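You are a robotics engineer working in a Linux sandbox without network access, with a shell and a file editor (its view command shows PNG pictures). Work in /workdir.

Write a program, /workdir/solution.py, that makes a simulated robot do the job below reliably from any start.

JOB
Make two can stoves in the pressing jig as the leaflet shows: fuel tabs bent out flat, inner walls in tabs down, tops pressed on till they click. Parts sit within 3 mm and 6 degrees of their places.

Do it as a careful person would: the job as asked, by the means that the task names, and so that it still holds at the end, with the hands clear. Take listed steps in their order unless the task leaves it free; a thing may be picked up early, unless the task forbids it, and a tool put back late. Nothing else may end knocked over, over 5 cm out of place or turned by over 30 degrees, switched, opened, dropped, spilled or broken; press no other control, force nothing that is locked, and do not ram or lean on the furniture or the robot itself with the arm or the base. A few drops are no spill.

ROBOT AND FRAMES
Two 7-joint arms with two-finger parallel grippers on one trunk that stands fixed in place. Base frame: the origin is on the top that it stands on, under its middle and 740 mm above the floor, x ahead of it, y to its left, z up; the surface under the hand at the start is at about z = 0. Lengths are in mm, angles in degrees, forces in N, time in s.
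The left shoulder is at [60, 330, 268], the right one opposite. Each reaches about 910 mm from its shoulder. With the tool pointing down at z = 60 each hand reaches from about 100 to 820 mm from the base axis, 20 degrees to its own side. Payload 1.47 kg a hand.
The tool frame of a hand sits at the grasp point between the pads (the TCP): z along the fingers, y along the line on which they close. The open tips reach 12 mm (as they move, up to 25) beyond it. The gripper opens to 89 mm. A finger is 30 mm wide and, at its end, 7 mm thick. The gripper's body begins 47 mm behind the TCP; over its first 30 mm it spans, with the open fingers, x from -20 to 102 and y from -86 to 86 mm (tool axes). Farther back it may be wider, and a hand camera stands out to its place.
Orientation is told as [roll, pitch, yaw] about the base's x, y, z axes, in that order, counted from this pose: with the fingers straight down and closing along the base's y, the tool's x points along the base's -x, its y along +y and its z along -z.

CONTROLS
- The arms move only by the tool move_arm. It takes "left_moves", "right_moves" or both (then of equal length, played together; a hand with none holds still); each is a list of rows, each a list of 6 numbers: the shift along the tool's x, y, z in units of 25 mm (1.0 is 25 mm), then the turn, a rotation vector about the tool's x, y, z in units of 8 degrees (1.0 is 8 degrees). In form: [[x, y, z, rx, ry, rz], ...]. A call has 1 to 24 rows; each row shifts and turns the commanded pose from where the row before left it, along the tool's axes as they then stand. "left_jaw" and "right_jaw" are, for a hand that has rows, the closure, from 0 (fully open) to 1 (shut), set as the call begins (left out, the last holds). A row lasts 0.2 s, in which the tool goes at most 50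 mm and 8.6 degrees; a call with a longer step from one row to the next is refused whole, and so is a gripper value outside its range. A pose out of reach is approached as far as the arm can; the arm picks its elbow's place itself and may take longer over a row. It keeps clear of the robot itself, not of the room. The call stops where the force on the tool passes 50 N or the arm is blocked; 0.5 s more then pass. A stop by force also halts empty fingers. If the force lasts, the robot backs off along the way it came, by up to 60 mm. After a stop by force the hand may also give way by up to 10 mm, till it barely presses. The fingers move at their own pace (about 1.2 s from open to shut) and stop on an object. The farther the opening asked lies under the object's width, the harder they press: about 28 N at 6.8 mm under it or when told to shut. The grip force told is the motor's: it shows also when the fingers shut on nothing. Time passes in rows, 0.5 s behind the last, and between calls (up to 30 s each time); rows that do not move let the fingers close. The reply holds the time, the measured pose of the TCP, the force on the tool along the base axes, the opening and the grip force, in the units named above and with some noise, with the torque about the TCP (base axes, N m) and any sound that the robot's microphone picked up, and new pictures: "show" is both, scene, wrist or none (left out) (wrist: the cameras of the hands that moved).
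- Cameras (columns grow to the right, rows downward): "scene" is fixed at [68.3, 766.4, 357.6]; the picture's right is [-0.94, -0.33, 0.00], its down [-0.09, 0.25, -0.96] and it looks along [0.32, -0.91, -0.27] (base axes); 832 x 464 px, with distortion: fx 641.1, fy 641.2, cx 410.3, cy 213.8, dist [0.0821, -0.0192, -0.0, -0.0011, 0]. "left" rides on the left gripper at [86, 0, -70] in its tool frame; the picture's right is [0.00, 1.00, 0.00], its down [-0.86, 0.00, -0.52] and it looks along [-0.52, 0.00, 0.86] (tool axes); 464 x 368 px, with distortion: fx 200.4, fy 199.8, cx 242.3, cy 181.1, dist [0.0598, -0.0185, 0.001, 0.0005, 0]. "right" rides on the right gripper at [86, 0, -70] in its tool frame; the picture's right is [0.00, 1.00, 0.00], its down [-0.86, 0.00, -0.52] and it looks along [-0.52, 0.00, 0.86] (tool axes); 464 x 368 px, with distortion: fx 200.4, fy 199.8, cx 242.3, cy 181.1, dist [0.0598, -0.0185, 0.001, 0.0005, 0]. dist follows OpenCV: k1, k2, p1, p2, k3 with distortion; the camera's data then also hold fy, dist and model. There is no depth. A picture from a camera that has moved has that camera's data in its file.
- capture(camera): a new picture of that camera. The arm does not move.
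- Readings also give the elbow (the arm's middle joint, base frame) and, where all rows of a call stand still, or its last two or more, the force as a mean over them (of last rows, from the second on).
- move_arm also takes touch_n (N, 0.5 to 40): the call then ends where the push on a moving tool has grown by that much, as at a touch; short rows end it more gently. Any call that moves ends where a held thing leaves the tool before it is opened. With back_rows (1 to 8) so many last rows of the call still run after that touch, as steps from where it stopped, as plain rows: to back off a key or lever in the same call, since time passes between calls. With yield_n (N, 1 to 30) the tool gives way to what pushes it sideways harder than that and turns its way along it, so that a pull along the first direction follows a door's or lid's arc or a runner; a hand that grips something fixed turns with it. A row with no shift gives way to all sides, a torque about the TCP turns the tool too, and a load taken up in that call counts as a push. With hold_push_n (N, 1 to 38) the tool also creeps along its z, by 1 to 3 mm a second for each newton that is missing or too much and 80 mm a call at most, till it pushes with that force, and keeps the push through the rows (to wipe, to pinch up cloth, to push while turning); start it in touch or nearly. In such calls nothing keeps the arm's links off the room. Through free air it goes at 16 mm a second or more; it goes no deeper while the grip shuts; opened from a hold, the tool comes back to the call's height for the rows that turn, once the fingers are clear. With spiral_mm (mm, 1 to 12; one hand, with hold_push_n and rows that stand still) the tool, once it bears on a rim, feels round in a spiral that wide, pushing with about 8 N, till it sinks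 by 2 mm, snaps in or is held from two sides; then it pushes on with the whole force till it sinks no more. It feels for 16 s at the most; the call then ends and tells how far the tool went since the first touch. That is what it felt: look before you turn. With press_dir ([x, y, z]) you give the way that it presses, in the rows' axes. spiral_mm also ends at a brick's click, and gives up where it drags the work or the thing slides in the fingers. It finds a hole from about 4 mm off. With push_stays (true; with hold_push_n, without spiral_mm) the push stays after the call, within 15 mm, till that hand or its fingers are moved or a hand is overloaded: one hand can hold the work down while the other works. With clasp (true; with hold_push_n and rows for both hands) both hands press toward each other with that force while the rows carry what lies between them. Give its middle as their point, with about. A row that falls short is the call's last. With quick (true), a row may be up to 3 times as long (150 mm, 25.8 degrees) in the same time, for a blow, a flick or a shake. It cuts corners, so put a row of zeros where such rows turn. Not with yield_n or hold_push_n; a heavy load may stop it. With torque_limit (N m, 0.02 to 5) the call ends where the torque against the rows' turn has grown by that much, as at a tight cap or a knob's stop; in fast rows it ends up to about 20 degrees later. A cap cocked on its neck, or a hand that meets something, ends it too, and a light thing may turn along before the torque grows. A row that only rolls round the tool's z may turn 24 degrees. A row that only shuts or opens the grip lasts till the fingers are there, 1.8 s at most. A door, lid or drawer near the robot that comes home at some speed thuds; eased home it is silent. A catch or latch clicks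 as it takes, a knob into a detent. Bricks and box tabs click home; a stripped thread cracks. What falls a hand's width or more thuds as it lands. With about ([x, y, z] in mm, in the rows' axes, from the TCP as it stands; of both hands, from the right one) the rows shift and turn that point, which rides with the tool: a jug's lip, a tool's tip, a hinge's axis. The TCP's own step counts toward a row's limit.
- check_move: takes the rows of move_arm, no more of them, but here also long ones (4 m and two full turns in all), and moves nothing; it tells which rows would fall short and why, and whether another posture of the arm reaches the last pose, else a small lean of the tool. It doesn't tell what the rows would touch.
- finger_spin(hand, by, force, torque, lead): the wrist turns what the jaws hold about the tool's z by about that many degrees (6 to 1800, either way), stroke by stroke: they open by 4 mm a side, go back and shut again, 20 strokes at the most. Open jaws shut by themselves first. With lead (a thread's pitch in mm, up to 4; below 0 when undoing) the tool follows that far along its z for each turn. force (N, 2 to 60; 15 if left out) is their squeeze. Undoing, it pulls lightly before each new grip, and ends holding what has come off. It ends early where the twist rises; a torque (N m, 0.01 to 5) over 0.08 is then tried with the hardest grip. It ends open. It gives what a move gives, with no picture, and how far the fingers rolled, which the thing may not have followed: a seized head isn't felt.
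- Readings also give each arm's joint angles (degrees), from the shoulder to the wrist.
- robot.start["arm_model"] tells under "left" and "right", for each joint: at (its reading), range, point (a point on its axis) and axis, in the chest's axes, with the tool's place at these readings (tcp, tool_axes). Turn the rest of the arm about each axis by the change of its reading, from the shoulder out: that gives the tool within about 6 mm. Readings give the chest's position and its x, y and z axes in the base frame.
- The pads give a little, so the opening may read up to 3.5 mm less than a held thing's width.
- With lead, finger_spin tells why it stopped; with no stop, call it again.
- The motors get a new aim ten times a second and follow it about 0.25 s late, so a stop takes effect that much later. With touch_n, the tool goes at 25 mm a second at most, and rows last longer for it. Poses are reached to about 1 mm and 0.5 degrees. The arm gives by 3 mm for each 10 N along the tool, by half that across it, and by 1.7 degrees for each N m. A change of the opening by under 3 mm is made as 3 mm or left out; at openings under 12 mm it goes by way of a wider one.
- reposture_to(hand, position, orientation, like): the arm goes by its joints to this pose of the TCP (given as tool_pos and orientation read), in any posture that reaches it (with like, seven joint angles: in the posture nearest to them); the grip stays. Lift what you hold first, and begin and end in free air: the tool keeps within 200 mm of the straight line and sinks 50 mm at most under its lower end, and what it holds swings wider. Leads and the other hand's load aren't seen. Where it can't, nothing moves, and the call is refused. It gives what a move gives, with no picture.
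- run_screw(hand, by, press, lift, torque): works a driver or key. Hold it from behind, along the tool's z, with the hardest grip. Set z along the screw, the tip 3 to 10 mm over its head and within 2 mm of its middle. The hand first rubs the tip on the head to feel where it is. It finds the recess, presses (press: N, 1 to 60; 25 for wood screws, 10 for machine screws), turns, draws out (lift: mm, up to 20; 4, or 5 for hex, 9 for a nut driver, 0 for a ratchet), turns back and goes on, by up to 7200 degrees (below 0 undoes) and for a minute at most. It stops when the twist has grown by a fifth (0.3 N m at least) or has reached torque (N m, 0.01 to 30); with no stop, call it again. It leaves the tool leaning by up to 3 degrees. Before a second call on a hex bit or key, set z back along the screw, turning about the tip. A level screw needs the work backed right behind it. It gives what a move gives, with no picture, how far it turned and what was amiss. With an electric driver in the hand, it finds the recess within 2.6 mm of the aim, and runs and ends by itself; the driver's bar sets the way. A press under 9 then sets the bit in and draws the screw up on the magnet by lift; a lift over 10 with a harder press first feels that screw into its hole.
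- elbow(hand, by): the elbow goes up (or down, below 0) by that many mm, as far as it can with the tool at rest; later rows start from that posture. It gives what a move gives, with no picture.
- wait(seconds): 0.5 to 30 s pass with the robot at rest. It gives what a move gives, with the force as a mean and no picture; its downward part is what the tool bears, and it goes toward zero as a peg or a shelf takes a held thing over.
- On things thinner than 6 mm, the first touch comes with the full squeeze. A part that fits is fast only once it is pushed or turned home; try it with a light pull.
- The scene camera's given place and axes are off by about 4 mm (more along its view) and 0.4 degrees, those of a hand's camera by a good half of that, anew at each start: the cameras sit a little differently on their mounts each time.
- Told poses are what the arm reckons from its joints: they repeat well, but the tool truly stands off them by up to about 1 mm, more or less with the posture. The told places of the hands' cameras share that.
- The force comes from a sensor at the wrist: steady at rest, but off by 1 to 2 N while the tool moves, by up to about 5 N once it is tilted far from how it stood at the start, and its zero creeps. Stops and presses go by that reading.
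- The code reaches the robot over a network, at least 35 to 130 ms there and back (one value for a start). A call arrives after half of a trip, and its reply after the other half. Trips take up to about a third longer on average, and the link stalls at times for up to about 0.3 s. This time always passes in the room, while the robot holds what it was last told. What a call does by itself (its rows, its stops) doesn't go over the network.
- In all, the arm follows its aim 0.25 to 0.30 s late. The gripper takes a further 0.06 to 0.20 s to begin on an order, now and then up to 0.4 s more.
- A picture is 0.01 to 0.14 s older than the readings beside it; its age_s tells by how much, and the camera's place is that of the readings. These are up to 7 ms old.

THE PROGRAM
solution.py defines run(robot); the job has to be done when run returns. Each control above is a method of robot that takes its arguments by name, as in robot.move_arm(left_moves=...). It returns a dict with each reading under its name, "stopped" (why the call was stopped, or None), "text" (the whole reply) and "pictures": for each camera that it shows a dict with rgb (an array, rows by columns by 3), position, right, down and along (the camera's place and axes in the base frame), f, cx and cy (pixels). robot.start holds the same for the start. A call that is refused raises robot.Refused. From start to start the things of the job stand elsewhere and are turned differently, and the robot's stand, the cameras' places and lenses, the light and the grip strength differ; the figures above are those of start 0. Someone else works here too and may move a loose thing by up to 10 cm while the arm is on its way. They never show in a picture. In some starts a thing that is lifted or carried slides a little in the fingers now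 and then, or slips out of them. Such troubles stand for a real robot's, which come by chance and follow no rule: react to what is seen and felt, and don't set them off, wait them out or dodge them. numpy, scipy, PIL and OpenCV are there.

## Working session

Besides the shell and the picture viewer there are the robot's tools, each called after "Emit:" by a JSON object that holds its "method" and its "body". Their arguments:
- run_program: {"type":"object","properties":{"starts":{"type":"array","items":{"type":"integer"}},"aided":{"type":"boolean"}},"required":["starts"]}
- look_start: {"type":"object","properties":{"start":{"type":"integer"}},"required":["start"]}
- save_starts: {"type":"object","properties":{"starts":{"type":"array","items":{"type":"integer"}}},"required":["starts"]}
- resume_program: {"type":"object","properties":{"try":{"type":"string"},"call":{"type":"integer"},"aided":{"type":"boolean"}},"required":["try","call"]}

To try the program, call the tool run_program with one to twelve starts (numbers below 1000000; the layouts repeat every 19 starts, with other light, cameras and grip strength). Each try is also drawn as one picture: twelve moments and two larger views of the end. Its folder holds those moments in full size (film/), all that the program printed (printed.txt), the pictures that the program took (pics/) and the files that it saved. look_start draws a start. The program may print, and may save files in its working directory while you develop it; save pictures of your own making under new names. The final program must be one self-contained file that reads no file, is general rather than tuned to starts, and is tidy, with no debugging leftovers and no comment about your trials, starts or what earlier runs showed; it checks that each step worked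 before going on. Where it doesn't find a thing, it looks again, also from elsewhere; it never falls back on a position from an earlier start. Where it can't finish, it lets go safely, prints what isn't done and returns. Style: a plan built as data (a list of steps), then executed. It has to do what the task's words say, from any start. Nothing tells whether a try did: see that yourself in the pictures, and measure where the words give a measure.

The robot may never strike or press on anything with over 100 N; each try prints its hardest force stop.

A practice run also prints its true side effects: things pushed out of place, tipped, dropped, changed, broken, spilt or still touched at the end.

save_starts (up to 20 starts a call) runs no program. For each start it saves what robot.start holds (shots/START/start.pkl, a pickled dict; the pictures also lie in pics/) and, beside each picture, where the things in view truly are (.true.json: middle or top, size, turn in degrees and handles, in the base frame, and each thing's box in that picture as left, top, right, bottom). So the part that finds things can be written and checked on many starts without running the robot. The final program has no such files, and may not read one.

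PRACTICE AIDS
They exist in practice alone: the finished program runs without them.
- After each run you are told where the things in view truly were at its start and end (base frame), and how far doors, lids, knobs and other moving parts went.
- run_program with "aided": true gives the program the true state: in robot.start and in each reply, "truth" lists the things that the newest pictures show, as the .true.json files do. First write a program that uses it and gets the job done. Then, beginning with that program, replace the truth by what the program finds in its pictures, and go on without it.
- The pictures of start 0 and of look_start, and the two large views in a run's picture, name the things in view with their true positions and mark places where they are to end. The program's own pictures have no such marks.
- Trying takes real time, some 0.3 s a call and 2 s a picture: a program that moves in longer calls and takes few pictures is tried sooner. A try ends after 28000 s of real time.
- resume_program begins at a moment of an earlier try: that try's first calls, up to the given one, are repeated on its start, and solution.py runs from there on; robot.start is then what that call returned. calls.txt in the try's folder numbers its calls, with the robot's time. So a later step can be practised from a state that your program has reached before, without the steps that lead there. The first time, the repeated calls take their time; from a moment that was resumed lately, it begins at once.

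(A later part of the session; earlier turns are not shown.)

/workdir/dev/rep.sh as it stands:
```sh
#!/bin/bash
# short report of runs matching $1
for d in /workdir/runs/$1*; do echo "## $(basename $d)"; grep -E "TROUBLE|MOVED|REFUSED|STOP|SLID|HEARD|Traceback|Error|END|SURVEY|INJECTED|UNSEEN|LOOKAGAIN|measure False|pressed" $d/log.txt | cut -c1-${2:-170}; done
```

Emit:
{"method": "run_program", "body": {"starts": [0,1,3,4,5,6,8,10,12,13,16,17], "aided": true}}

```text
start 0: the program ran to its end; ended at 2427 s after 1755 calls; force stops 0; side effects: none; picture: runs/033_start0/film.png
truly, at the start (base frame, mm): green can bottom middle [449.0, -75.0, 23.0], turned -59.0 degrees; green inner wall middle [201.0, 151.0, 27.0], turned -97.0 degrees; yellow can bottom middle [443.0, 27.0, 23.0], turned 94.0 degrees; yellow inner wall middle [170.0, -256.0, 23.0], turned 69.0 degrees; green can top middle [352.0, 288.0, 27.0], turned -124.0 degrees; yellow can top middle [335.0, -355.0, 27.0], turned -90.0 degrees; pressing jig middle [335.0, -55.0, 24.0], turned -90.0 degrees; stove making board middle [335.0, -55.0, 15.0], turned -90.0 degrees; stove leaflet middle [610.0, -55.0, 133.0], turned -90.0 degrees; three dot green fuel tab middle [206.0, 130.0, 42.0], turned to 25.0 degrees (shut 0.0, open 90.0); checked dish towel middle [636.0, 402.0, 24.0], its own corners [[645.0, 270.0, 1.0], [587.0, 369.0, 1.0], [707.0, 518.0, 1.0], [688.0, 362.0, 14.0]], 19% lying open
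truly, at the end (base frame, mm): green can bottom middle [323.0, 11.0, 43.0], turned -64.0 degrees; green inner wall middle [323.0, 11.0, 48.0], turned 173.0 degrees; yellow can bottom middle [321.0, -120.0, 43.0], turned 79.0 degrees; yellow inner wall middle [322.0, -120.0, 48.0], turned 65.0 degrees; green can top middle [323.0, 11.0, 57.0], turned -142.0 degrees; yellow can top middle [321.0, -120.0, 57.0], turned -90.0 degrees; green camp t-shirt middle [596.0, -485.0, 35.0], its own corners (two of the hem, then the upper outer ends) [[677.0, -489.0, 2.0], [601.0, -508.0, 1.0], [580.0, -386.0, 1.0], [657.0, -558.0, 3.0]], the middle of its top edge [504.0, -432.0, 2.0], 17% lying open; checked dish towel middle [636.0, 402.0, 24.0], its own corners [[645.0, 270.0, 1.0], [587.0, 369.0, 1.0], [707.0, 518.0, 1.0], [688.0, 362.0, 14.0]], 19% lying open
truly, parts that move: three dot green fuel tab turns from 0 (shut) to 90 (open) degrees: 25 at the start, 25 to 92.5 on the way, 92.5 at the end; two dot green fuel tab turns from 0 (shut) to 90 (open) degrees: 25 at the start, 25 to 89.4 on the way, 89.4 at the end; one dot yellow fuel tab turns from 0 (shut) to 90 (open) degrees: 25 at the start, 25 to 92.5 on the way, 92.5 at the end; one dot green fuel tab turns from 0 (shut) to 90 (open) degrees: 25 at the start, 25 to 92.4 on the way, 92.4 at the end; three dot yellow fuel tab turns from 0 (shut) to 90 (open) degrees: 25 at the start, 25 to 88.1 on the way, 88.1 at the end; two dot yellow fuel tab turns from 0 (shut) to 90 (open) degrees: 25 at the start, 25 to 92.8 on the way, 92.8 at the end
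Trouble at 'seat the green bottom in its well': the green bottom slipped out of the fingers
Trouble at 'put the green top on': the green top slipped out of the fingers

start 1: the program ran to its end; ended at 665 s after 457 calls; force stops 0; side effects: none; picture: runs/033_start1/film.png
truly, at the start (base frame, mm): green can bottom middle [441.0, -251.0, 23.0], turned -166.0 degrees; green inner wall middle [265.0, 85.0, 27.0], turned 90.0 degrees; yellow can bottom middle [439.0, -84.0, 23.0], turned -2.0 degrees; yellow inner wall middle [265.0, -295.0, 27.0], turned 90.0 degrees; green can top middle [345.0, 169.0, 27.0], turned 165.0 degrees; yellow can top middle [335.0, -405.0, 27.0], turned -90.0 degrees; three dot green fuel tab middle [257.0, 105.0, 42.0], turned to 25.0 degrees (shut 0.0, open 90.0); one dot green fuel tab middle [251.0, 68.0, 42.0], turned to 25.0 degrees (shut 0.0, open 90.0); one dot yellow fuel tab middle [252.0, -312.0, 42.0], turned to 25.0 degrees (shut 0.0, open 90.0); pressing jig middle [335.0, -105.0, 24.0], turned -90.0 degrees; stove leaflet middle [611.0, -79.0, 133.0], turned -91.0 degrees; stove making board middle [335.0, -105.0, 15.0], turned -90.0 degrees
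truly, at the end (base frame, mm): green can bottom middle [336.0, -39.0, 43.0], turned -150.0 degrees; green inner wall middle [265.0, 85.0, 27.0], turned 90.0 degrees; yellow can bottom middle [439.0, -84.0, 23.0], turned -2.0 degrees; yellow inner wall middle [265.0, -295.0, 27.0], turned 90.0 degrees; green can top middle [345.0, 169.0, 27.0], turned 165.0 degrees; yellow can top middle [335.0, -405.0, 27.0], turned -90.0 degrees; green camp t-shirt middle [596.0, -535.0, 35.0], its own corners (two of the hem, then the upper outer ends) [[677.0, -539.0, 2.0], [601.0, -558.0, 1.0], [580.0, -436.0, 1.0], [657.0, -608.0, 3.0]], the middle of its top edge [504.0, -482.0, 2.0], 17% lying open; checked dish towel middle [636.0, 352.0, 24.0], its own corners [[645.0, 220.0, 1.0], [587.0, 319.0, 1.0], [707.0, 468.0, 1.0], [688.0, 312.0, 14.0]], 19% lying open; cooker leaflet middle [528.0, 805.0, 243.0], turned -90.0 degrees
truly, parts that move: three dot green fuel tab turns from 0 (shut) to 90 (open) degrees: 25 at the start, 25 to 25 on the way, 25 at the end; one dot green fuel tab turns from 0 (shut) to 90 (open) degrees: 25 at the start, 25 to 25 on the way, 25 at the end; one dot yellow fuel tab turns from 0 (shut) to 90 (open) degrees: 25 at the start, 25 to 25 on the way, 25 at the end; two dot green fuel tab turns from 0 (shut) to 90 (open) degrees: 25 at the start, 25 to 25 on the way, 25 at the end; three dot yellow fuel tab turns from 0 (shut) to 90 (open) degrees: 25 at the start, 25 to 25 on the way, 25 at the end; two dot yellow fuel tab turns from 0 (shut) to 90 (open) degrees: 25 at the start, 25 to 25 on the way, 25 at the end
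Trouble at 'seat the green bottom in its well': the green bottom slipped out of the fingers
Trouble at 'seat the yellow bottom in its well': no hand gets at the yellow bottom
Trouble at 'seat the yellow bottom in its well': no hand gets at the yellow bottom
Trouble at 'seat the yellow bottom in its well': no hand gets at the yellow bottom
Trouble at 'seat the yellow bottom in its well': no hand gets at the yellow bottom
Trouble at 'seat the yellow bottom in its well': no hand gets at the yellow bottom
Trouble at 'seat the yellow bottom in its well': no hand gets at the yellow bottom
Not done: seat the yellow bottom in its well; turn the green wall tabs down; bend tab 1 of the green wall flat; bend tab 2 of the green wall flat; bend tab 3 of the green wall flat; turn the yellow wall tabs down; bend tab 1 of the yellow wall flat; bend tab 2 of the yellow wall flat; bend tab 3 of the yellow wall flat; put the green wall into its bottom; put the yellow wall into its bottom; put the green top on; press the green top till it clicks; put the yellow top on; press the yellow top till it clicks

start 3: the program ran to its end; ended at 2086 s after 1476 calls; force stops 0; side effects: none; picture: runs/033_start3/film.png
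truly, at the start (base frame, mm): green can bottom middle [444.0, -125.0, 23.0], turned -154.0 degrees; green inner wall middle [200.0, 156.0, 27.0], turned -91.0 degrees; yellow can bottom middle [395.0, 145.0, 23.0], turned -90.0 degrees; yellow inner wall middle [172.0, -252.0, 24.0], turned 93.0 degrees; green can top middle [325.0, 300.0, 27.0], turned 159.0 degrees; yellow can top middle [335.0, -355.0, 27.0], turned -90.0 degrees; pressing jig middle [335.0, -55.0, 24.0], turned -90.0 degrees; one dot green fuel tab middle [214.0, 173.0, 42.0], turned to 25.0 degrees (shut 0.0, open 90.0); stove making board middle [335.0, -55.0, 15.0], turned -90.0 degrees; three dot green fuel tab middle [208.0, 136.0, 42.0], turned to 25.0 degrees (shut 0.0, open 90.0); stove leaflet middle [610.0, -44.0, 133.0], turned -91.0 degrees; checked dish towel middle [636.0, 402.0, 24.0], its own corners [[645.0, 270.0, 1.0], [587.0, 369.0, 1.0], [707.0, 518.0, 1.0], [688.0, 362.0, 14.0]], 19% lying open; one dot yellow fuel tab middle [155.0, -270.0, 34.0], turned to 25.0 degrees (shut 0.0, open 90.0)
truly, at the end (base frame, mm): green can bottom middle [322.0, 11.0, 43.0], turned -153.0 degrees; green inner wall middle [321.0, 10.0, 48.0], turned -156.0 degrees; yellow can bottom middle [322.0, -121.0, 43.0], turned -91.0 degrees; yellow inner wall middle [322.0, -121.0, 48.0], turned 53.0 degrees; green can top middle [322.0, 11.0, 57.0], turned 69.0 degrees; yellow can top middle [322.0, -121.0, 57.0], turned -73.0 degrees; green camp t-shirt middle [596.0, -485.0, 35.0], its own corners (two of the hem, then the upper outer ends) [[677.0, -489.0, 2.0], [601.0, -508.0, 1.0], [580.0, -386.0, 1.0], [657.0, -558.0, 3.0]], the middle of its top edge [504.0, -432.0, 2.0], 17%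 lying open; checked dish towel middle [636.0, 402.0, 24.0], its own corners [[645.0, 270.0, 1.0], [587.0, 369.0, 1.0], [707.0, 518.0, 1.0], [688.0, 362.0, 14.0]], 19% lying open
truly, parts that move: one dot green fuel tab turns from 0 (shut) to 90 (open) degrees: 25 at the start, 25 to 92.2 on the way, 92.2 at the end; three dot green fuel tab turns from 0 (shut) to 90 (open) degrees: 25 at the start, 25 to 87.9 on the way, 87.9 at the end; one dot yellow fuel tab turns from 0 (shut) to 90 (open) degrees: 25 at the start, 25 to 87.7 on the way, 87.7 at the end; two dot green fuel tab turns from 0 (shut) to 90 (open) degrees: 25 at the start, 25 to 92.3 on the way, 92.3 at the end; three dot yellow fuel tab turns from 0 (shut) to 90 (open) degrees: 25 at the start, 25 to 88.7 on the way, 88.7 at the end; two dot yellow fuel tab turns from 0 (shut) to 90 (open) degrees: 25 at the start, 25 to 92.2 on the way, 92.2 at the end
Trouble at 'seat the yellow bottom in its well': the yellow bottom slipped out of the fingers
Trouble at 'put the yellow top on': the yellow top slipped out of the fingers

start 4: the program ran to its end; ended at 2266 s after 1757 calls; force stops 0; side effects: slim jig was pushed out of place; picture: runs/033_start4/film.png
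truly, at the start (base frame, mm): green can bottom middle [442.0, -112.0, 23.0], turned 80.0 degrees; green inner wall middle [209.0, 252.0, 27.0], turned 16.0 degrees; yellow can bottom middle [441.0, 137.0, 23.0], turned 67.0 degrees; yellow inner wall middle [194.0, -169.0, 27.0], turned -66.0 degrees; green can top middle [311.0, 379.0, 27.0], turned -54.0 degrees; yellow can top middle [335.0, -255.0, 27.0], turned -90.0 degrees; pressing jig middle [335.0, 45.0, 24.0], turned -90.0 degrees; checked dish towel middle [636.0, 502.0, 24.0], its own corners [[645.0, 370.0, 1.0], [587.0, 469.0, 1.0], [707.0, 618.0, 1.0], [689.0, 461.0, 14.0]], 19% lying open; stove leaflet middle [604.0, 52.0, 133.0], turned -89.0 degrees; stove making board middle [335.0, 45.0, 15.0], turned -90.0 degrees
truly, at the end (base frame, mm): green can bottom middle [281.0, 111.0, 43.0], turned 78.0 degrees; green inner wall middle [322.0, 255.0, 27.0], turned -153.0 degrees; yellow can bottom middle [274.0, -18.0, 43.0], turned 64.0 degrees; yellow inner wall middle [193.0, -169.0, 27.0], turned -66.0 degrees; green can top middle [310.0, 379.0, 27.0], turned -54.0 degrees; yellow can top middle [334.0, -255.0, 27.0], turned -90.0 degrees; green camp t-shirt middle [596.0, -385.0, 35.0], its own corners (two of the hem, then the upper outer ends) [[677.0, -390.0, 2.0], [601.0, -408.0, 1.0], [580.0, -286.0, 1.0], [657.0, -458.0, 3.0]], the middle of its top edge [504.0, -333.0, 2.0], 17% lying open; checked dish towel middle [636.0, 502.0, 24.0], its own corners [[645.0, 370.0, 1.0], [587.0, 469.0, 1.0], [707.0, 618.0, 1.0], [689.0, 461.0, 14.0]], 19% lying open; two dot green fuel tab middle [316.0, 275.0, 42.0], turned to -2.8 degrees (shut 0.0, open 90.0); one dot green fuel tab middle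 [342.0, 251.0, 42.0], turned to 1.0 degrees (shut 0.0, open 90.0); cooker leaflet middle [529.0, 955.0, 243.0], turned -90.0 degrees; three dot green fuel tab middle [308.0, 240.0, 42.0], turned to 2.6 degrees (shut 0.0, open 90.0)
truly, parts that move: one dot green fuel tab turns from 0 (shut) to 90 (open) degrees: 25 at the start, 1 to 25 on the way, 1 at the end; two dot green fuel tab turns from 0 (shut) to 90 (open) degrees: 25 at the start, -2.8 to 25 on the way, -2.8 at the end; two dot yellow fuel tab turns from 0 (shut) to 90 (open) degrees: 25 at the start, 25 to 25 on the way, 25 at the end; one dot yellow fuel tab turns from 0 (shut) to 90 (open) degrees: 25 at the start, 25 to 25 on the way, 25 at the end; three dot green fuel tab turns from 0 (shut) to 90 (open) degrees: 25 at the start, 2.6 to 25 on the way, 2.6 at the end; three dot yellow fuel tab turns from 0 (shut) to 90 (open) degrees: 25 at the start, 25 to 25 on the way, 25 at the end
Trouble at 'turn the green wall tabs down': the green wall slipped out of the fingers
Trouble at 'bend tab 1 of the green wall flat': a tab of the green wall does not go flat
Trouble at 'bend tab 1 of the green wall flat': a tab of the green wall does not go flat
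Trouble at 'bend tab 1 of the green wall flat': a tab of the green wall does not go flat
Trouble at 'bend tab 1 of the green wall flat': a tab of the green wall does not go flat
Trouble at 'bend tab 1 of the green wall flat': a tab of the green wall does not go flat
Trouble at 'bend tab 1 of the green wall flat': a tab of the green wall does not go flat
Not done: bend tab 1 of the green wall flat; bend tab 2 of the green wall flat; bend tab 3 of the green wall flat; turn the yellow wall tabs down; bend tab 1 of the yellow wall flat; bend tab 2 of the yellow wall flat; bend tab 3 of the yellow wall flat; put the green wall into its bottom; put the yellow wall into its bottom; put the green top on; press the green top till it clicks; put the yellow top on; press the yellow top till it clicks

start 5: the program ran to its end; ended at 2304 s after 1679 calls; force stops 0; side effects: none; picture: runs/033_start5/film.png
truly, at the start (base frame, mm): green can bottom middle [398.0, -53.0, 23.0], turned 162.0 degrees; green inner wall middle [150.0, 186.0, 27.0], turned -72.0 degrees; yellow can bottom middle [319.0, 171.0, 23.0], turned -14.0 degrees; yellow inner wall middle [125.0, -198.0, 24.0], turned 132.0 degrees; green can top middle [264.0, 321.0, 27.0], turned 37.0 degrees; yellow can top middle [285.0, -305.0, 27.0], turned -90.0 degrees; stove leaflet middle [555.0, -37.0, 133.0], turned -88.0 degrees; pressing jig middle [285.0, -5.0, 24.0], turned -90.0 degrees; stove making board middle [285.0, -5.0, 15.0], turned -90.0 degrees; three dot green fuel tab middle [164.0, 169.0, 42.0], turned to 25.0 degrees (shut 0.0, open 90.0); checked dish towel middle [586.0, 452.0, 24.0], its own corners [[595.0, 320.0, 1.0], [537.0, 419.0, 1.0], [657.0, 568.0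, 1.0], [638.0, 411.0, 14.0]], 19% lying open; one dot yellow fuel tab middle [122.0, -220.0, 39.0], turned to 25.0 degrees (shut 0.0, open 90.0)
truly, at the end (base frame, mm): green can bottom middle [272.0, 60.0, 43.0], turned 176.0 degrees; yellow can bottom middle [272.0, -71.0, 43.0], turned -74.0 degrees; yellow inner wall middle [272.0, -71.0, 48.0], turned -8.0 degrees; green can top middle [272.0, 60.0, 57.0], turned 52.0 degrees; yellow can top middle [272.0, -71.0, 57.0], turned -61.0 degrees; green camp t-shirt middle [546.0, -435.0, 35.0], its own corners (two of the hem, then the upper outer ends) [[627.0, -439.0, 2.0], [551.0, -458.0, 1.0], [530.0, -336.0, 1.0], [607.0, -508.0, 3.0]], the middle of its top edge [454.0, -383.0, 2.0], 17% lying open; checked dish towel middle [586.0, 452.0, 24.0], its own corners [[595.0, 320.0, 1.0], [537.0, 419.0, 1.0], [657.0, 568.0, 1.0], [638.0, 411.0, 14.0]], 19% lying open
truly, parts that move: three dot green fuel tab turns from 0 (shut) to 90 (open) degrees: 25 at the start, 25 to 92.3 on the way, 92.3 at the end; one dot yellow fuel tab turns from 0 (shut) to 90 (open) degrees: 25 at the start, 25 to 88.4 on the way, 88.4 at the end; two dot green fuel tab turns from 0 (shut) to 90 (open) degrees: 25 at the start, 25 to 92.3 on the way, 92.3 at the end; three dot yellow fuel tab turns from 0 (shut) to 90 (open) degrees: 25 at the start, 25 to 92.4 on the way, 92.4 at the end; two dot yellow fuel tab turns from 0 (shut) to 90 (open) degrees: 25 at the start, 25 to 87.9 on the way, 87.9 at the end; one dot green fuel tab turns from 0 (shut) to 90 (open) degrees: 25 at the start, 25 to 92.9 on the way, 92.9 at the end
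Trouble at 'bend tab 2 of the green wall flat': the green wall slipped out of the fingers
Trouble at 'put the yellow wall into its bottom': the yellow wall slipped out of the fingers

start 6: the program ran to its end; ended at 1976 s after 1511 calls; force stops 0; side effects: none; picture: runs/033_start6/film.png
truly, at the start (base frame, mm): green can bottom middle [397.0, -114.0, 23.0], turned 148.0 degrees; green inner wall middle [124.0, 45.0, 24.0], turned 170.0 degrees; yellow can bottom middle [339.0, 62.0, 23.0], turned 103.0 degrees; yellow inner wall middle [215.0, -345.0, 27.0], turned 90.0 degrees; green can top middle [262.0, 212.0, 27.0], turned -31.0 degrees; yellow can top middle [285.0, -455.0, 27.0], turned -90.0 degrees; stove leaflet middle [552.0, -100.0, 133.0], turned -90.0 degrees; pressing jig middle [285.0, -155.0, 24.0], turned -90.0 degrees; stove making board middle [285.0, -155.0, 15.0], turned -90.0 degrees; checked dish towel middle [586.0, 302.0, 24.0], its own corners [[595.0, 170.0, 1.0], [537.0, 269.0, 1.0], [657.0, 418.0, 1.0], [638.0, 261.0, 14.0]], 19% lying open
truly, at the end (base frame, mm): green can bottom middle [238.0, -93.0, 43.0], turned 150.0 degrees; green inner wall middle [259.0, 52.0, 27.0], turned -37.0 degrees; yellow can bottom middle [241.0, -222.0, 43.0], turned 44.0 degrees; yellow inner wall middle [214.0, -346.0, 27.0], turned 90.0 degrees; green can top middle [261.0, 211.0, 27.0], turned -31.0 degrees; yellow can top middle [284.0, -456.0, 27.0], turned -90.0 degrees; green camp t-shirt middle [546.0, -585.0, 35.0], its own corners (two of the hem, then the upper outer ends) [[627.0, -589.0, 2.0], [551.0, -608.0, 1.0], [530.0, -486.0, 1.0], [607.0, -658.0, 3.0]], the middle of its top edge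 [454.0, -533.0, 2.0], 17% lying open; checked dish towel middle [586.0, 302.0, 24.0], its own corners [[595.0, 170.0, 1.0], [537.0, 269.0, 1.0], [657.0, 418.0, 1.0], [638.0, 261.0, 14.0]], 19% lying open; cooker leaflet middle [478.0, 755.0, 243.0], turned -90.0 degrees; one dot green fuel tab middle [253.0, 72.0, 42.0], turned to -0.8 degrees (shut 0.0, open 90.0); three dot green fuel tab middle [278.0, 47.0, 42.0], turned to -4.9 degrees (shut 0.0, open 90.0)
truly, parts that move: three dot green fuel tab turns from 0 (shut) to 90 (open) degrees: 25 at the start, -4.9 to 25 on the way, -4.9 at the end; one dot yellow fuel tab turns from 0 (shut) to 90 (open) degrees: 25 at the start, 25 to 25 on the way, 25 at the end; three dot yellow fuel tab turns from 0 (shut) to 90 (open) degrees: 25 at the start, 25 to 25 on the way, 25 at the end; two dot yellow fuel tab turns from 0 (shut) to 90 (open) degrees: 25 at the start, 25 to 25 on the way, 25 at the end; one dot green fuel tab turns from 0 (shut) to 90 (open) degrees: 25 at the start, -0.8 to 25 on the way, -0.8 at the end; two dot green fuel tab turns from 0 (shut) to 90 (open) degrees: 25 at the start, -3.8 to 25 on the way, -3.8 at the end
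Trouble at 'turn the green wall tabs down': the green wall slipped out of the fingers
Trouble at 'bend tab 1 of the green wall flat': a tab of the green wall does not go flat
Trouble at 'bend tab 1 of the green wall flat': a tab of the green wall does not go flat
Trouble at 'bend tab 1 of the green wall flat': a tab of the green wall does not go flat
Trouble at 'bend tab 1 of the green wall flat': a tab of the green wall does not go flat
Trouble at 'bend tab 1 of the green wall flat': a tab of the green wall does not go flat
Trouble at 'bend tab 1 of the green wall flat': a tab of the green wall does not go flat
Not done: bend tab 1 of the green wall flat; bend tab 2 of the green wall flat; bend tab 3 of the green wall flat; turn the yellow wall tabs down; bend tab 1 of the yellow wall flat; bend tab 2 of the yellow wall flat; bend tab 3 of the yellow wall flat; put the green wall into its bottom; put the yellow wall into its bottom; put the green top on; press the green top till it clicks; put the yellow top on; press the yellow top till it clicks

start 8: the program ran to its end; ended at 1509 s after 1046 calls; force stops 0; side effects: none; picture: runs/033_start8/film.png
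truly, at the start (base frame, mm): green can bottom middle [425.0, -152.0, 23.0], turned -113.0 degrees; green inner wall middle [265.0, 235.0, 27.0], turned 90.0 degrees; yellow can bottom middle [421.0, 255.0, 23.0], turned 176.0 degrees; yellow inner wall middle [176.0, -152.0, 25.0], turned 116.0 degrees; green can top middle [303.0, 411.0, 27.0], turned 98.0 degrees; yellow can top middle [335.0, -255.0, 27.0], turned -90.0 degrees; two dot green fuel tab middle [287.0, 232.0, 42.0], turned to 25.0 degrees (shut 0.0, open 90.0); one dot green fuel tab middle [251.0, 218.0, 42.0], turned to 25.0 degrees (shut 0.0, open 90.0); stove leaflet middle [611.0, 123.0, 133.0], turned -90.0 degrees; pressing jig middle [335.0, 45.0, 24.0], turned -90.0 degrees; stove making board middle [335.0, 45.0, 15.0], turned -90.0 degrees; checked dish towel middle [636.0, 502.0, 24.0], its own corners [[645.0, 370.0, 1.0], [587.0, 469.0, 1.0], [707.0, 618.0, 1.0], [689.0, 461.0, 14.0]], 19% lying open
truly, at the end (base frame, mm): green can bottom middle [331.0, 109.0, 43.0], turned -115.0 degrees; green inner wall middle [392.0, -166.0, 27.0], turned 68.0 degrees; yellow can bottom middle [331.0, -20.0, 43.0], turned 176.0 degrees; yellow inner wall middle [503.0, 68.0, 30.0], turned 161.0 degrees; green can top middle [303.0, 411.0, 27.0], turned 98.0 degrees; yellow can top middle [335.0, -255.0, 27.0], turned -90.0 degrees; green camp t-shirt middle [596.0, -385.0, 35.0], its own corners (two of the hem, then the upper outer ends) [[677.0, -390.0, 2.0], [601.0, -408.0, 1.0], [580.0, -286.0, 1.0], [657.0, -458.0, 3.0]], the middle of its top edge [504.0, -333.0, 2.0], 17% lying open; checked dish towel middle [636.0, 502.0, 24.0], its own corners [[645.0, 370.0, 1.0], [587.0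, 469.0, 1.0], [707.0, 618.0, 1.0], [689.0, 461.0, 14.0]], 19% lying open; two dot green fuel tab middle [369.0, -160.0, 15.0], turned to 92.4 degrees (shut 0.0, open 90.0)
truly, parts that move: two dot green fuel tab turns from 0 (shut) to 90 (open) degrees: 25 at the start, 25 to 92.4 on the way, 92.4 at the end; one dot green fuel tab turns from 0 (shut) to 90 (open) degrees: 25 at the start, 24.9 to 88.1 on the way, 88.1 at the end; three dot green fuel tab turns from 0 (shut) to 90 (open) degrees: 25 at the start, 25 to 88.1 on the way, 88.1 at the end; three dot yellow fuel tab turns from 0 (shut) to 90 (open) degrees: 25 at the start, 25 to 25 on the way, 25 at the end; two dot yellow fuel tab turns from 0 (shut) to 90 (open) degrees: 25 at the start, 25 to 25 on the way, 25 at the end; one dot yellow fuel tab turns from 0 (shut) to 90 (open) degrees: 25 at the start, 25 to 25 on the way, 25 at the end
Trouble at 'seat the green bottom in its well': the green bottom slipped out of the fingers
Trouble at 'bend tab 2 of the green wall flat': the green wall does not sit in the fingers as it should
Trouble at 'bend tab 1 of the yellow wall flat': the yellow wall slipped out of the fingers
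Trouble at 'bend tab 1 of the yellow wall flat': no hand gets at the yellow wall
Trouble at 'bend tab 1 of the yellow wall flat': no hand gets at the yellow wall
Trouble at 'bend tab 1 of the yellow wall flat': no hand gets at the yellow wall
Trouble at 'bend tab 1 of the yellow wall flat': no hand gets at the yellow wall
Trouble at 'bend tab 1 of the yellow wall flat': no hand gets at the yellow wall
Not done: bend tab 1 of the yellow wall flat; bend tab 2 of the yellow wall flat; bend tab 3 of the yellow wall flat; put the green wall into its bottom; put the yellow wall into its bottom; put the green top on; press the green top till it clicks; put the yellow top on; press the yellow top till it clicks

start 10: the program ran to its end; ended at 2485 s after 1777 calls; force stops 0; side effects: none; picture: runs/033_start10/film.png
truly, at the start (base frame, mm): green can bottom middle [329.0, -285.0, 23.0], turned -141.0 degrees; green inner wall middle [125.0, 84.0, 24.0], turned 61.0 degrees; yellow can bottom middle [380.0, 111.0, 23.0], turned 70.0 degrees; yellow inner wall middle [215.0, -295.0, 27.0], turned 90.0 degrees; green can top middle [261.0, 289.0, 22.0], turned -129.0 degrees; yellow can top middle [285.0, -405.0, 27.0], turned -90.0 degrees; pressing jig middle [285.0, -105.0, 24.0], turned -90.0 degrees; stove leaflet middle [564.0, -177.0, 133.0], turned -91.0 degrees; stove making board middle [285.0, -105.0, 15.0], turned -90.0 degrees; one dot yellow fuel tab middle [201.0, -312.0, 42.0], turned to 25.0 degrees (shut 0.0, open 90.0); checked dish towel middle [586.0, 352.0, 24.0], its own corners [[595.0, 220.0, 1.0], [537.0, 319.0, 1.0], [657.0, 468.0, 1.0], [639.0, 311.0, 14.0]], 19% lying open
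truly, at the end (base frame, mm): green can bottom middle [274.0, -42.0, 43.0], turned -141.0 degrees; green inner wall middle [274.0, -41.0, 48.0], turned 37.0 degrees; yellow can bottom middle [274.0, -172.0, 43.0], turned 71.0 degrees; yellow inner wall middle [275.0, -172.0, 48.0], turned 18.0 degrees; green can top middle [274.0, -42.0, 57.0], turned -53.0 degrees; yellow can top middle [274.0, -172.0, 57.0], turned -15.0 degrees; green camp t-shirt middle [546.0, -535.0, 35.0], its own corners (two of the hem, then the upper outer ends) [[627.0, -540.0, 2.0], [551.0, -558.0, 1.0], [530.0, -436.0, 1.0], [607.0, -608.0, 3.0]], the middle of its top edge [454.0, -483.0, 2.0], 17% lying open; checked dish towel middle [586.0, 352.0, 24.0], its own corners [[595.0, 220.0, 1.0], [537.0, 319.0, 1.0], [657.0, 468.0, 1.0], [639.0, 311.0, 14.0]], 19% lying open; cooker leaflet middle [479.0, 805.0, 243.0], turned -90.0 degrees
truly, parts that move: one dot yellow fuel tab turns from 0 (shut) to 90 (open) degrees: 25 at the start, 25 to 92.7 on the way, 92.7 at the end; one dot green fuel tab turns from 0 (shut) to 90 (open) degrees: 25 at the start, 25 to 88.4 on the way, 88.4 at the end; two dot green fuel tab turns from 0 (shut) to 90 (open) degrees: 25 at the start, 25 to 92.6 on the way, 92.6 at the end; three dot green fuel tab turns from 0 (shut) to 90 (open) degrees: 25 at the start, 25 to 89 on the way, 89 at the end; three dot yellow fuel tab turns from 0 (shut) to 90 (open) degrees: 25 at the start, 25 to 92.6 on the way, 92.6 at the end; two dot yellow fuel tab turns from 0 (shut) to 90 (open) degrees: 25 at the start, 25 to 88.3 on the way, 88.3 at the end
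Trouble at 'seat the yellow bottom in its well': the yellow bottom slipped out of the fingers
Trouble at 'turn the yellow wall tabs down': the yellow wall slipped out of the fingers
Trouble at 'turn the yellow wall tabs down': the fingers met something on their way to the yellow wall
Trouble at 'put the green top on': the green top slipped out of the fingers

start 12: the program ran to its end; ended at 1888 s after 1439 calls; force stops 0; side effects: none; picture: runs/033_start12/film.png
truly, at the start (base frame, mm): green can bottom middle [331.0, -137.0, 23.0], turned 175.0 degrees; green inner wall middle [214.0, 222.0, 27.0], turned -21.0 degrees; yellow can bottom middle [436.0, 86.0, 23.0], turned 85.0 degrees; yellow inner wall middle [226.0, -138.0, 27.0], turned 169.0 degrees; green can top middle [300.0, 364.0, 27.0], turned -32.0 degrees; yellow can top middle [335.0, -255.0, 27.0], turned -90.0 degrees; stove leaflet middle [609.0, 14.0, 133.0], turned -89.0 degrees; pressing jig middle [335.0, 45.0, 24.0], turned -90.0 degrees; stove making board middle [335.0, 45.0, 15.0], turned -90.0 degrees; checked dish towel middle [636.0, 502.0, 24.0], its own corners [[645.0, 370.0, 1.0], [587.0, 469.0, 1.0], [707.0, 618.0, 1.0], [689.0, 461.0, 14.0]], 19% lying open; green camp t-shirt middle [596.0, -385.0, 35.0], its own corners (two of the hem, then the upper outer ends) [[677.0, -390.0, 2.0], [601.0, -408.0, 1.0], [580.0, -286.0, 1.0], [657.0, -458.0, 3.0]], the middle of its top edge [504.0, -333.0, 2.0], 17% lying open
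truly, at the end (base frame, mm): green can bottom middle [321.0, 111.0, 43.0], turned -125.0 degrees; yellow can bottom middle [320.0, -20.0, 43.0], turned 70.0 degrees; yellow inner wall middle [320.0, -21.0, 48.0], turned -15.0 degrees; green can top middle [321.0, 111.0, 57.0], turned -107.0 degrees; yellow can top middle [320.0, -20.0, 57.0], turned -75.0 degrees; green camp t-shirt middle [596.0, -385.0, 35.0], its own corners (two of the hem, then the upper outer ends) [[677.0, -390.0, 2.0], [601.0, -408.0, 1.0], [580.0, -286.0, 1.0], [657.0, -458.0, 3.0]], the middle of its top edge [504.0, -333.0, 2.0], 17% lying open; checked dish towel middle [636.0, 502.0, 24.0], its own corners [[645.0, 370.0, 1.0], [587.0, 469.0, 1.0], [707.0, 618.0, 1.0], [689.0, 461.0, 14.0]], 19% lying open; cooker leaflet middle [529.0, 955.0, 243.0], turned -90.0 degrees
truly, parts that move: one dot green fuel tab turns from 0 (shut) to 90 (open) degrees: 25 at the start, 25 to 92 on the way, 92 at the end; two dot green fuel tab turns from 0 (shut) to 90 (open) degrees: 25 at the start, 25 to 88.3 on the way, 88.3 at the end; three dot yellow fuel tab turns from 0 (shut) to 90 (open) degrees: 25 at the start, 25 to 87.2 on the way, 87.2 at the end; two dot yellow fuel tab turns from 0 (shut) to 90 (open) degrees: 25 at the start, 25 to 87.8 on the way, 87.8 at the end; one dot yellow fuel tab turns from 0 (shut) to 90 (open) degrees: 25 at the start, 25 to 92.6 on the way, 92.6 at the end; three dot green fuel tab turns from 0 (shut) to 90 (open) degrees: 25 at the start, 25 to 92.2 on the way, 92.2 at the end

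start 13: the program ran to its end; ended at 2010 s after 1446 calls; force stops 0; side effects: none; picture: runs/033_start13/film.png
truly, at the start (base frame, mm): green can bottom middle [436.0, -218.0, 23.0], turned 87.0 degrees; green inner wall middle [228.0, 99.0, 27.0], turned 26.0 degrees; yellow can bottom middle [358.0, 88.0, 23.0], turned 139.0 degrees; yellow inner wall middle [265.0, -295.0, 27.0], turned 90.0 degrees; green can top middle [362.0, 285.0, 23.0], turned -173.0 degrees; yellow can top middle [335.0, -405.0, 27.0], turned -90.0 degrees; pressing jig middle [335.0, -105.0, 24.0], turned -90.0 degrees; three dot green fuel tab middle [243.0, 115.0, 42.0], turned to 25.0 degrees (shut 0.0, open 90.0); stove making board middle [335.0, -105.0, 15.0], turned -90.0 degrees; one dot green fuel tab middle [207.0, 104.0, 42.0], turned to 25.0 degrees (shut 0.0, open 90.0); one dot yellow fuel tab middle [252.0, -312.0, 42.0], turned to 25.0 degrees (shut 0.0, open 90.0); stove leaflet middle [610.0, -74.0, 133.0], turned -92.0 degrees; checked dish towel middle [636.0, 352.0, 24.0], its own corners [[645.0, 220.0, 1.0], [587.0, 319.0, 1.0], [707.0, 468.0, 1.0], [688.0, 312.0, 14.0]], 19% lying open
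truly, at the end (base frame, mm): green can bottom middle [321.0, -41.0, 43.0], turned 102.0 degrees; green inner wall middle [321.0, -41.0, 48.0], turned 128.0 degrees; yellow can bottom middle [320.0, -171.0, 43.0], turned 80.0 degrees; yellow inner wall middle [320.0, -171.0, 48.0], turned 86.0 degrees; green can top middle [321.0, -41.0, 57.0], turned 68.0 degrees; yellow can top middle [320.0, -171.0, 57.0], turned -75.0 degrees; green camp t-shirt middle [596.0, -535.0, 35.0], its own corners (two of the hem, then the upper outer ends) [[677.0, -539.0, 2.0], [601.0, -558.0, 1.0], [580.0, -436.0, 1.0], [657.0, -608.0, 3.0]], the middle of its top edge [504.0, -482.0, 2.0], 17% lying open; checked dish towel middle [636.0, 352.0, 24.0], its own corners [[645.0, 220.0, 1.0], [587.0, 319.0, 1.0], [707.0, 468.0, 1.0], [688.0, 312.0, 14.0]], 19% lying open; cooker leaflet middle [528.0, 805.0, 243.0], turned -90.0 degrees
truly, parts that move: three dot green fuel tab turns from 0 (shut) to 90 (open) degrees: 25 at the start, 25 to 92.4 on the way, 92.4 at the end; one dot green fuel tab turns from 0 (shut) to 90 (open) degrees: 25 at the start, 25 to 92.4 on the way, 92.4 at the end; one dot yellow fuel tab turns from 0 (shut) to 90 (open) degrees: 25 at the start, 25 to 88.5 on the way, 88.5 at the end; two dot green fuel tab turns from 0 (shut) to 90 (open) degrees: 25 at the start, 25 to 92.3 on the way, 92.3 at the end; three dot yellow fuel tab turns from 0 (shut) to 90 (open) degrees: 25 at the start, 25 to 92.3 on the way, 92.3 at the end; two dot yellow fuel tab turns from 0 (shut) to 90 (open) degrees: 25 at the start, 25 to 87.7 on the way, 87.7 at the end

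start 16: the program ran to its end; ended at 2015 s after 1493 calls; force stops 0; side effects: none; picture: runs/033_start16/film.png
truly, at the start (base frame, mm): green can bottom middle [446.0, -289.0, 23.0], turned -88.0 degrees; green inner wall middle [227.0, 47.0, 27.0], turned 28.0 degrees; yellow can bottom middle [440.0, -157.0, 23.0], turned 2.0 degrees; yellow inner wall middle [193.0, -338.0, 27.0], turned 63.0 degrees; green can top middle [315.0, 214.0, 27.0], turned 121.0 degrees; yellow can top middle [335.0, -455.0, 27.0], turned -90.0 degrees; two dot yellow fuel tab middle [211.0, -351.0, 42.0], turned to 25.0 degrees (shut 0.0, open 90.0); pressing jig middle [335.0, -155.0, 24.0], turned -90.0 degrees; stove leaflet middle [603.0, -102.0, 133.0], turned -90.0 degrees; stove making board middle [335.0, -155.0, 15.0], turned -90.0 degrees; two dot green fuel tab middle [234.0, 26.0, 42.0], turned to 25.0 degrees (shut 0.0, open 90.0)
truly, at the end (base frame, mm): green can bottom middle [323.0, -91.0, 43.0], turned -74.0 degrees; green inner wall middle [323.0, -90.0, 48.0], turned 110.0 degrees; yellow can bottom middle [322.0, -220.0, 43.0], turned -28.0 degrees; yellow inner wall middle [323.0, -221.0, 48.0], turned -56.0 degrees; green can top middle [323.0, -91.0, 57.0], turned 107.0 degrees; yellow can top middle [322.0, -220.0, 57.0], turned 0.0 degrees; green camp t-shirt middle [596.0, -585.0, 35.0], its own corners (two of the hem, then the upper outer ends) [[677.0, -589.0, 2.0], [601.0, -608.0, 1.0], [580.0, -486.0, 1.0], [657.0, -658.0, 3.0]], the middle of its top edge [504.0, -532.0, 2.0], 17% lying open; checked dish towel middle [636.0, 302.0, 24.0], its own corners [[645.0, 170.0, 1.0], [587.0, 269.0, 1.0], [707.0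, 418.0, 1.0], [688.0, 262.0, 14.0]], 19% lying open
truly, parts that move: two dot yellow fuel tab turns from 0 (shut) to 90 (open) degrees: 25 at the start, 25 to 92.5 on the way, 92.5 at the end; two dot green fuel tab turns from 0 (shut) to 90 (open) degrees: 25 at the start, 25 to 89.5 on the way, 89.5 at the end; one dot green fuel tab turns from 0 (shut) to 90 (open) degrees: 25 at the start, 25 to 92.5 on the way, 92.5 at the end; one dot yellow fuel tab turns from 0 (shut) to 90 (open) degrees: 25 at the start, 25 to 88.6 on the way, 88.6 at the end; three dot green fuel tab turns from 0 (shut) to 90 (open) degrees: 25 at the start, 25 to 87.6 on the way, 87.6 at the end; three dot yellow fuel tab turns from 0 (shut) to 90 (open) degrees: 25 at the start, 25 to 87.5 on the way, 87.5 at the end

start 17: the program ran to its end; ended at 2556 s after 1829 calls; force stops 0; side effects: none; picture: runs/033_start17/film.png
truly, at the start (base frame, mm): green can bottom middle [437.0, -96.0, 23.0], turned 100.0 degrees; green inner wall middle [203.0, 118.0, 27.0], turned -152.0 degrees; yellow can bottom middle [448.0, 20.0, 23.0], turned -127.0 degrees; yellow inner wall middle [265.0, -245.0, 27.0], turned 90.0 degrees; green can top middle [335.0, 245.0, 27.0], turned -90.0 degrees; yellow can top middle [335.0, -355.0, 27.0], turned -90.0 degrees; stove leaflet middle [612.0, -65.0, 133.0], turned -88.0 degrees; two dot yellow fuel tab middle [287.0, -248.0, 42.0], turned to 25.0 degrees (shut 0.0, open 90.0); pressing jig middle [335.0, -55.0, 24.0], turned -90.0 degrees; one dot green fuel tab middle [224.0, 114.0, 42.0], turned to 25.0 degrees (shut 0.0, open 90.0); stove making board middle [335.0, -55.0, 15.0], turned -90.0 degrees;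 three dot green fuel tab middle [189.0, 101.0, 42.0], turned to 25.0 degrees (shut 0.0, open 90.0); checked dish towel middle [636.0, 402.0, 24.0], its own corners [[645.0, 270.0, 1.0], [587.0, 369.0, 1.0], [707.0, 518.0, 1.0], [688.0, 362.0, 14.0]], 19% lying open; green camp t-shirt middle [596.0, -485.0, 35.0], its own corners (two of the hem, then the upper outer ends) [[677.0, -489.0, 2.0], [601.0, -508.0, 1.0], [580.0, -386.0, 1.0], [657.0, -558.0, 3.0]], the middle of its top edge [504.0, -432.0, 2.0], 17% lying open
truly, at the end (base frame, mm): green can bottom middle [321.0, 11.0, 43.0], turned 100.0 degrees; green inner wall middle [321.0, 11.0, 48.0], turned 22.0 degrees; yellow can bottom middle [321.0, -121.0, 43.0], turned -156.0 degrees; yellow inner wall middle [321.0, -121.0, 48.0], turned 94.0 degrees; green can top middle [321.0, 11.0, 57.0], turned -120.0 degrees; yellow can top middle [321.0, -121.0, 57.0], turned -76.0 degrees; green camp t-shirt middle [596.0, -485.0, 35.0], its own corners (two of the hem, then the upper outer ends) [[677.0, -489.0, 2.0], [601.0, -508.0, 1.0], [580.0, -386.0, 1.0], [657.0, -558.0, 3.0]], the middle of its top edge [504.0, -432.0, 2.0], 17% lying open; checked dish towel middle [636.0, 402.0, 24.0], its own corners [[645.0, 270.0, 1.0], [587.0, 369.0, 1.0], [707.0, 518.0, 1.0], [688.0, 362.0, 14.0]], 19% lying open
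truly, parts that move: two dot yellow fuel tab turns from 0 (shut) to 90 (open) degrees: 25 at the start, 25 to 92.5 on the way, 92.5 at the end; one dot green fuel tab turns from 0 (shut) to 90 (open) degrees: 25 at the start, 25 to 88.3 on the way, 88.3 at the end; three dot green fuel tab turns from 0 (shut) to 90 (open) degrees: 25 at the start, 25 to 92.5 on the way, 92.5 at the end; two dot green fuel tab turns from 0 (shut) to 90 (open) degrees: 25 at the start, 25 to 88.1 on the way, 88.1 at the end; three dot yellow fuel tab turns from 0 (shut) to 90 (open) degrees: 25 at the start, 25 to 87.8 on the way, 87.8 at the end; one dot yellow fuel tab turns from 0 (shut) to 90 (open) degrees: 25 at the start, 25 to 92.4 on the way, 92.4 at the end
```

```bash
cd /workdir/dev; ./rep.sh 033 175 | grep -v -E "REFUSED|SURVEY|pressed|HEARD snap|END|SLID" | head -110
```

```text
## 033_start0
[185] INJECTED DROP green bottom [448.7 -74.8 113.8]
[186] HEARD thud
[187] TROUBLE the green bottom slipped out of the fingers
[1092] measure False green bottom at [335.9   9.1  42.2] tilt 0.5 | err [11.9  0.1 -0.8] true tilt 0
[1519] INJECTED DROP green top [350.4 288.5 117.4]
[1521] TROUBLE the green top slipped out of the fingers
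## 033_start1
[177] INJECTED DROP green bottom [334.8 -41.  113.4]
[179] TROUBLE the green bottom slipped out of the fingers
[394] TROUBLE no hand gets at the yellow bottom
[406] TROUBLE no hand gets at the yellow bottom
[418] TROUBLE no hand gets at the yellow bottom
[430] TROUBLE no hand gets at the yellow bottom
[442] TROUBLE no hand gets at the yellow bottom
[454] TROUBLE no hand gets at the yellow bottom
## 033_start10
[116] MOVED green can bottom since 115 [329.0, -285.0, 23.0] [294.0, -335.0, 23.0] tilt 0
[235] INJECTED DROP yellow bottom [380.1 111.3 114.4]
[237] TROUBLE the yellow bottom slipped out of the fingers
[705] INJECTED DROP yellow wall [ 215.1 -295.1   75.9]
[707] TROUBLE the yellow wall slipped out of the fingers
[753] TROUBLE the fingers met something on their way to the yellow wall
[1141] measure False green bottom at [285.8 -39.7  42.4] tilt 0.4 | err [10.8  1.3 -0.6] true tilt 0
[1537] INJECTED DROP green top [274.4 -41.7 117.9]
[1539] TROUBLE the green top slipped out of the fingers
## 033_start12
[1053] measure False green bottom at [336.6 110.2  42.7] tilt 1.8 | err [14.6  0.2 -0.3] true tilt 0
## 033_start13
[1008] measure False green bottom at [336.3 -39.6  42. ] tilt 0.3 | err [14.3  1.4 -1. ] true tilt 0
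## 033_start16
[1029] measure False green bottom at [334.7 -90.2  42.5] tilt 0.4 | err [10.7  0.8 -0.5] true tilt 0
## 033_start17
[1056] measure False green bottom at [335.4   9.9  42.2] tilt 0.3 | err [13.4 -0.1 -0.8] true tilt 0
## 033_start3
[245] INJECTED DROP yellow bottom [ 336.5 -119.8  113.5]
[247] TROUBLE the yellow bottom slipped out of the fingers
[1010] measure False green bottom at [335.9  11.   42.3] tilt 0.7 | err [12.9  1.  -0.7] true tilt 0
[1331] INJECTED DROP yellow top [ 321.7 -120.1  117. ]
[1333] TROUBLE the yellow top slipped out of the fingers
## 033_start4
[293] STOP move_arm stopped in row 6 (left hand): the force on the tool changed by as much as w [([208.7, 233.7, 43.7], [0.1, -29.9, 87.5], [0.0, -0.3, 0.4])]
[297] INJECTED DROP green wall [209.3 252.7 117.9]
[298] HEARD thud
[299] TROUBLE the green wall slipped out of the fingers
[299] LOOKAGAIN
[575] TROUBLE a tab of the green wall does not go flat
[746] TROUBLE a tab of the green wall does not go flat
[911] TROUBLE a tab of the green wall does not go flat
[1089] TROUBLE a tab of the green wall does not go flat
[1257] TROUBLE a tab of the green wall does not go flat
[1435] TROUBLE a tab of the green wall does not go flat
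[1441] STOP move_arm stopped in row 4 (right hand): the force on the tool changed by as much as  [([303.2, -153.9, 53.3], [0.1, 0.2, -137.7], [-0.6, 0.2, 0.8])]
[1455] LOOKAGAIN
[1497] measure False green bottom at [335.6 111.4  42.2] tilt 0.5 | err [54.6  0.4 -0.8] true tilt 0
## 033_start5
[456] INJECTED DROP green wall [ 346.2 -214.3  117.8]
[458] TROUBLE the green wall slipped out of the fingers
[1300] INJECTED DROP yellow wall [273.3 -68.5 118.1]
[1302] TROUBLE the yellow wall slipped out of the fingers
## 033_start6
[332] INJECTED DROP green wall [345.   55.6  77.7]
[334] TROUBLE the green wall slipped out of the fingers
[563] TROUBLE a tab of the green wall does not go flat
[746] TROUBLE a tab of the green wall does not go flat
[940] TROUBLE a tab of the green wall does not go flat
[1132] TROUBLE a tab of the green wall does not go flat
[1318] TROUBLE a tab of the green wall does not go flat
[1496] TROUBLE a tab of the green wall does not go flat
## 033_start8
[197] STOP move_arm stopped in row 3 (right hand): the held thing left the tool; the commanded  [([335.7, 110.7, 79.8], [-0.1, 0.0, -30.2], [0.2, 0.6, 0.2])]
[197] TROUBLE the green bottom slipped out of the fingers
[198] LOOKAGAIN
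[526] HOLD UNSEEN
[526] TROUBLE the green wall does not sit in the fingers as it should
[814] INJECTED DROP yellow wall [412.3  45.2 124.9]
[816] TROUBLE the yellow wall slipped out of the fingers
[995] TROUBLE no hand gets at the yellow wall
[1007] TROUBLE no hand gets at the yellow wall
[1019] TROUBLE no hand gets at the yellow wall
[1031] TROUBLE no hand gets at the yellow wall
[1043] TROUBLE no hand gets at the yellow wall
```

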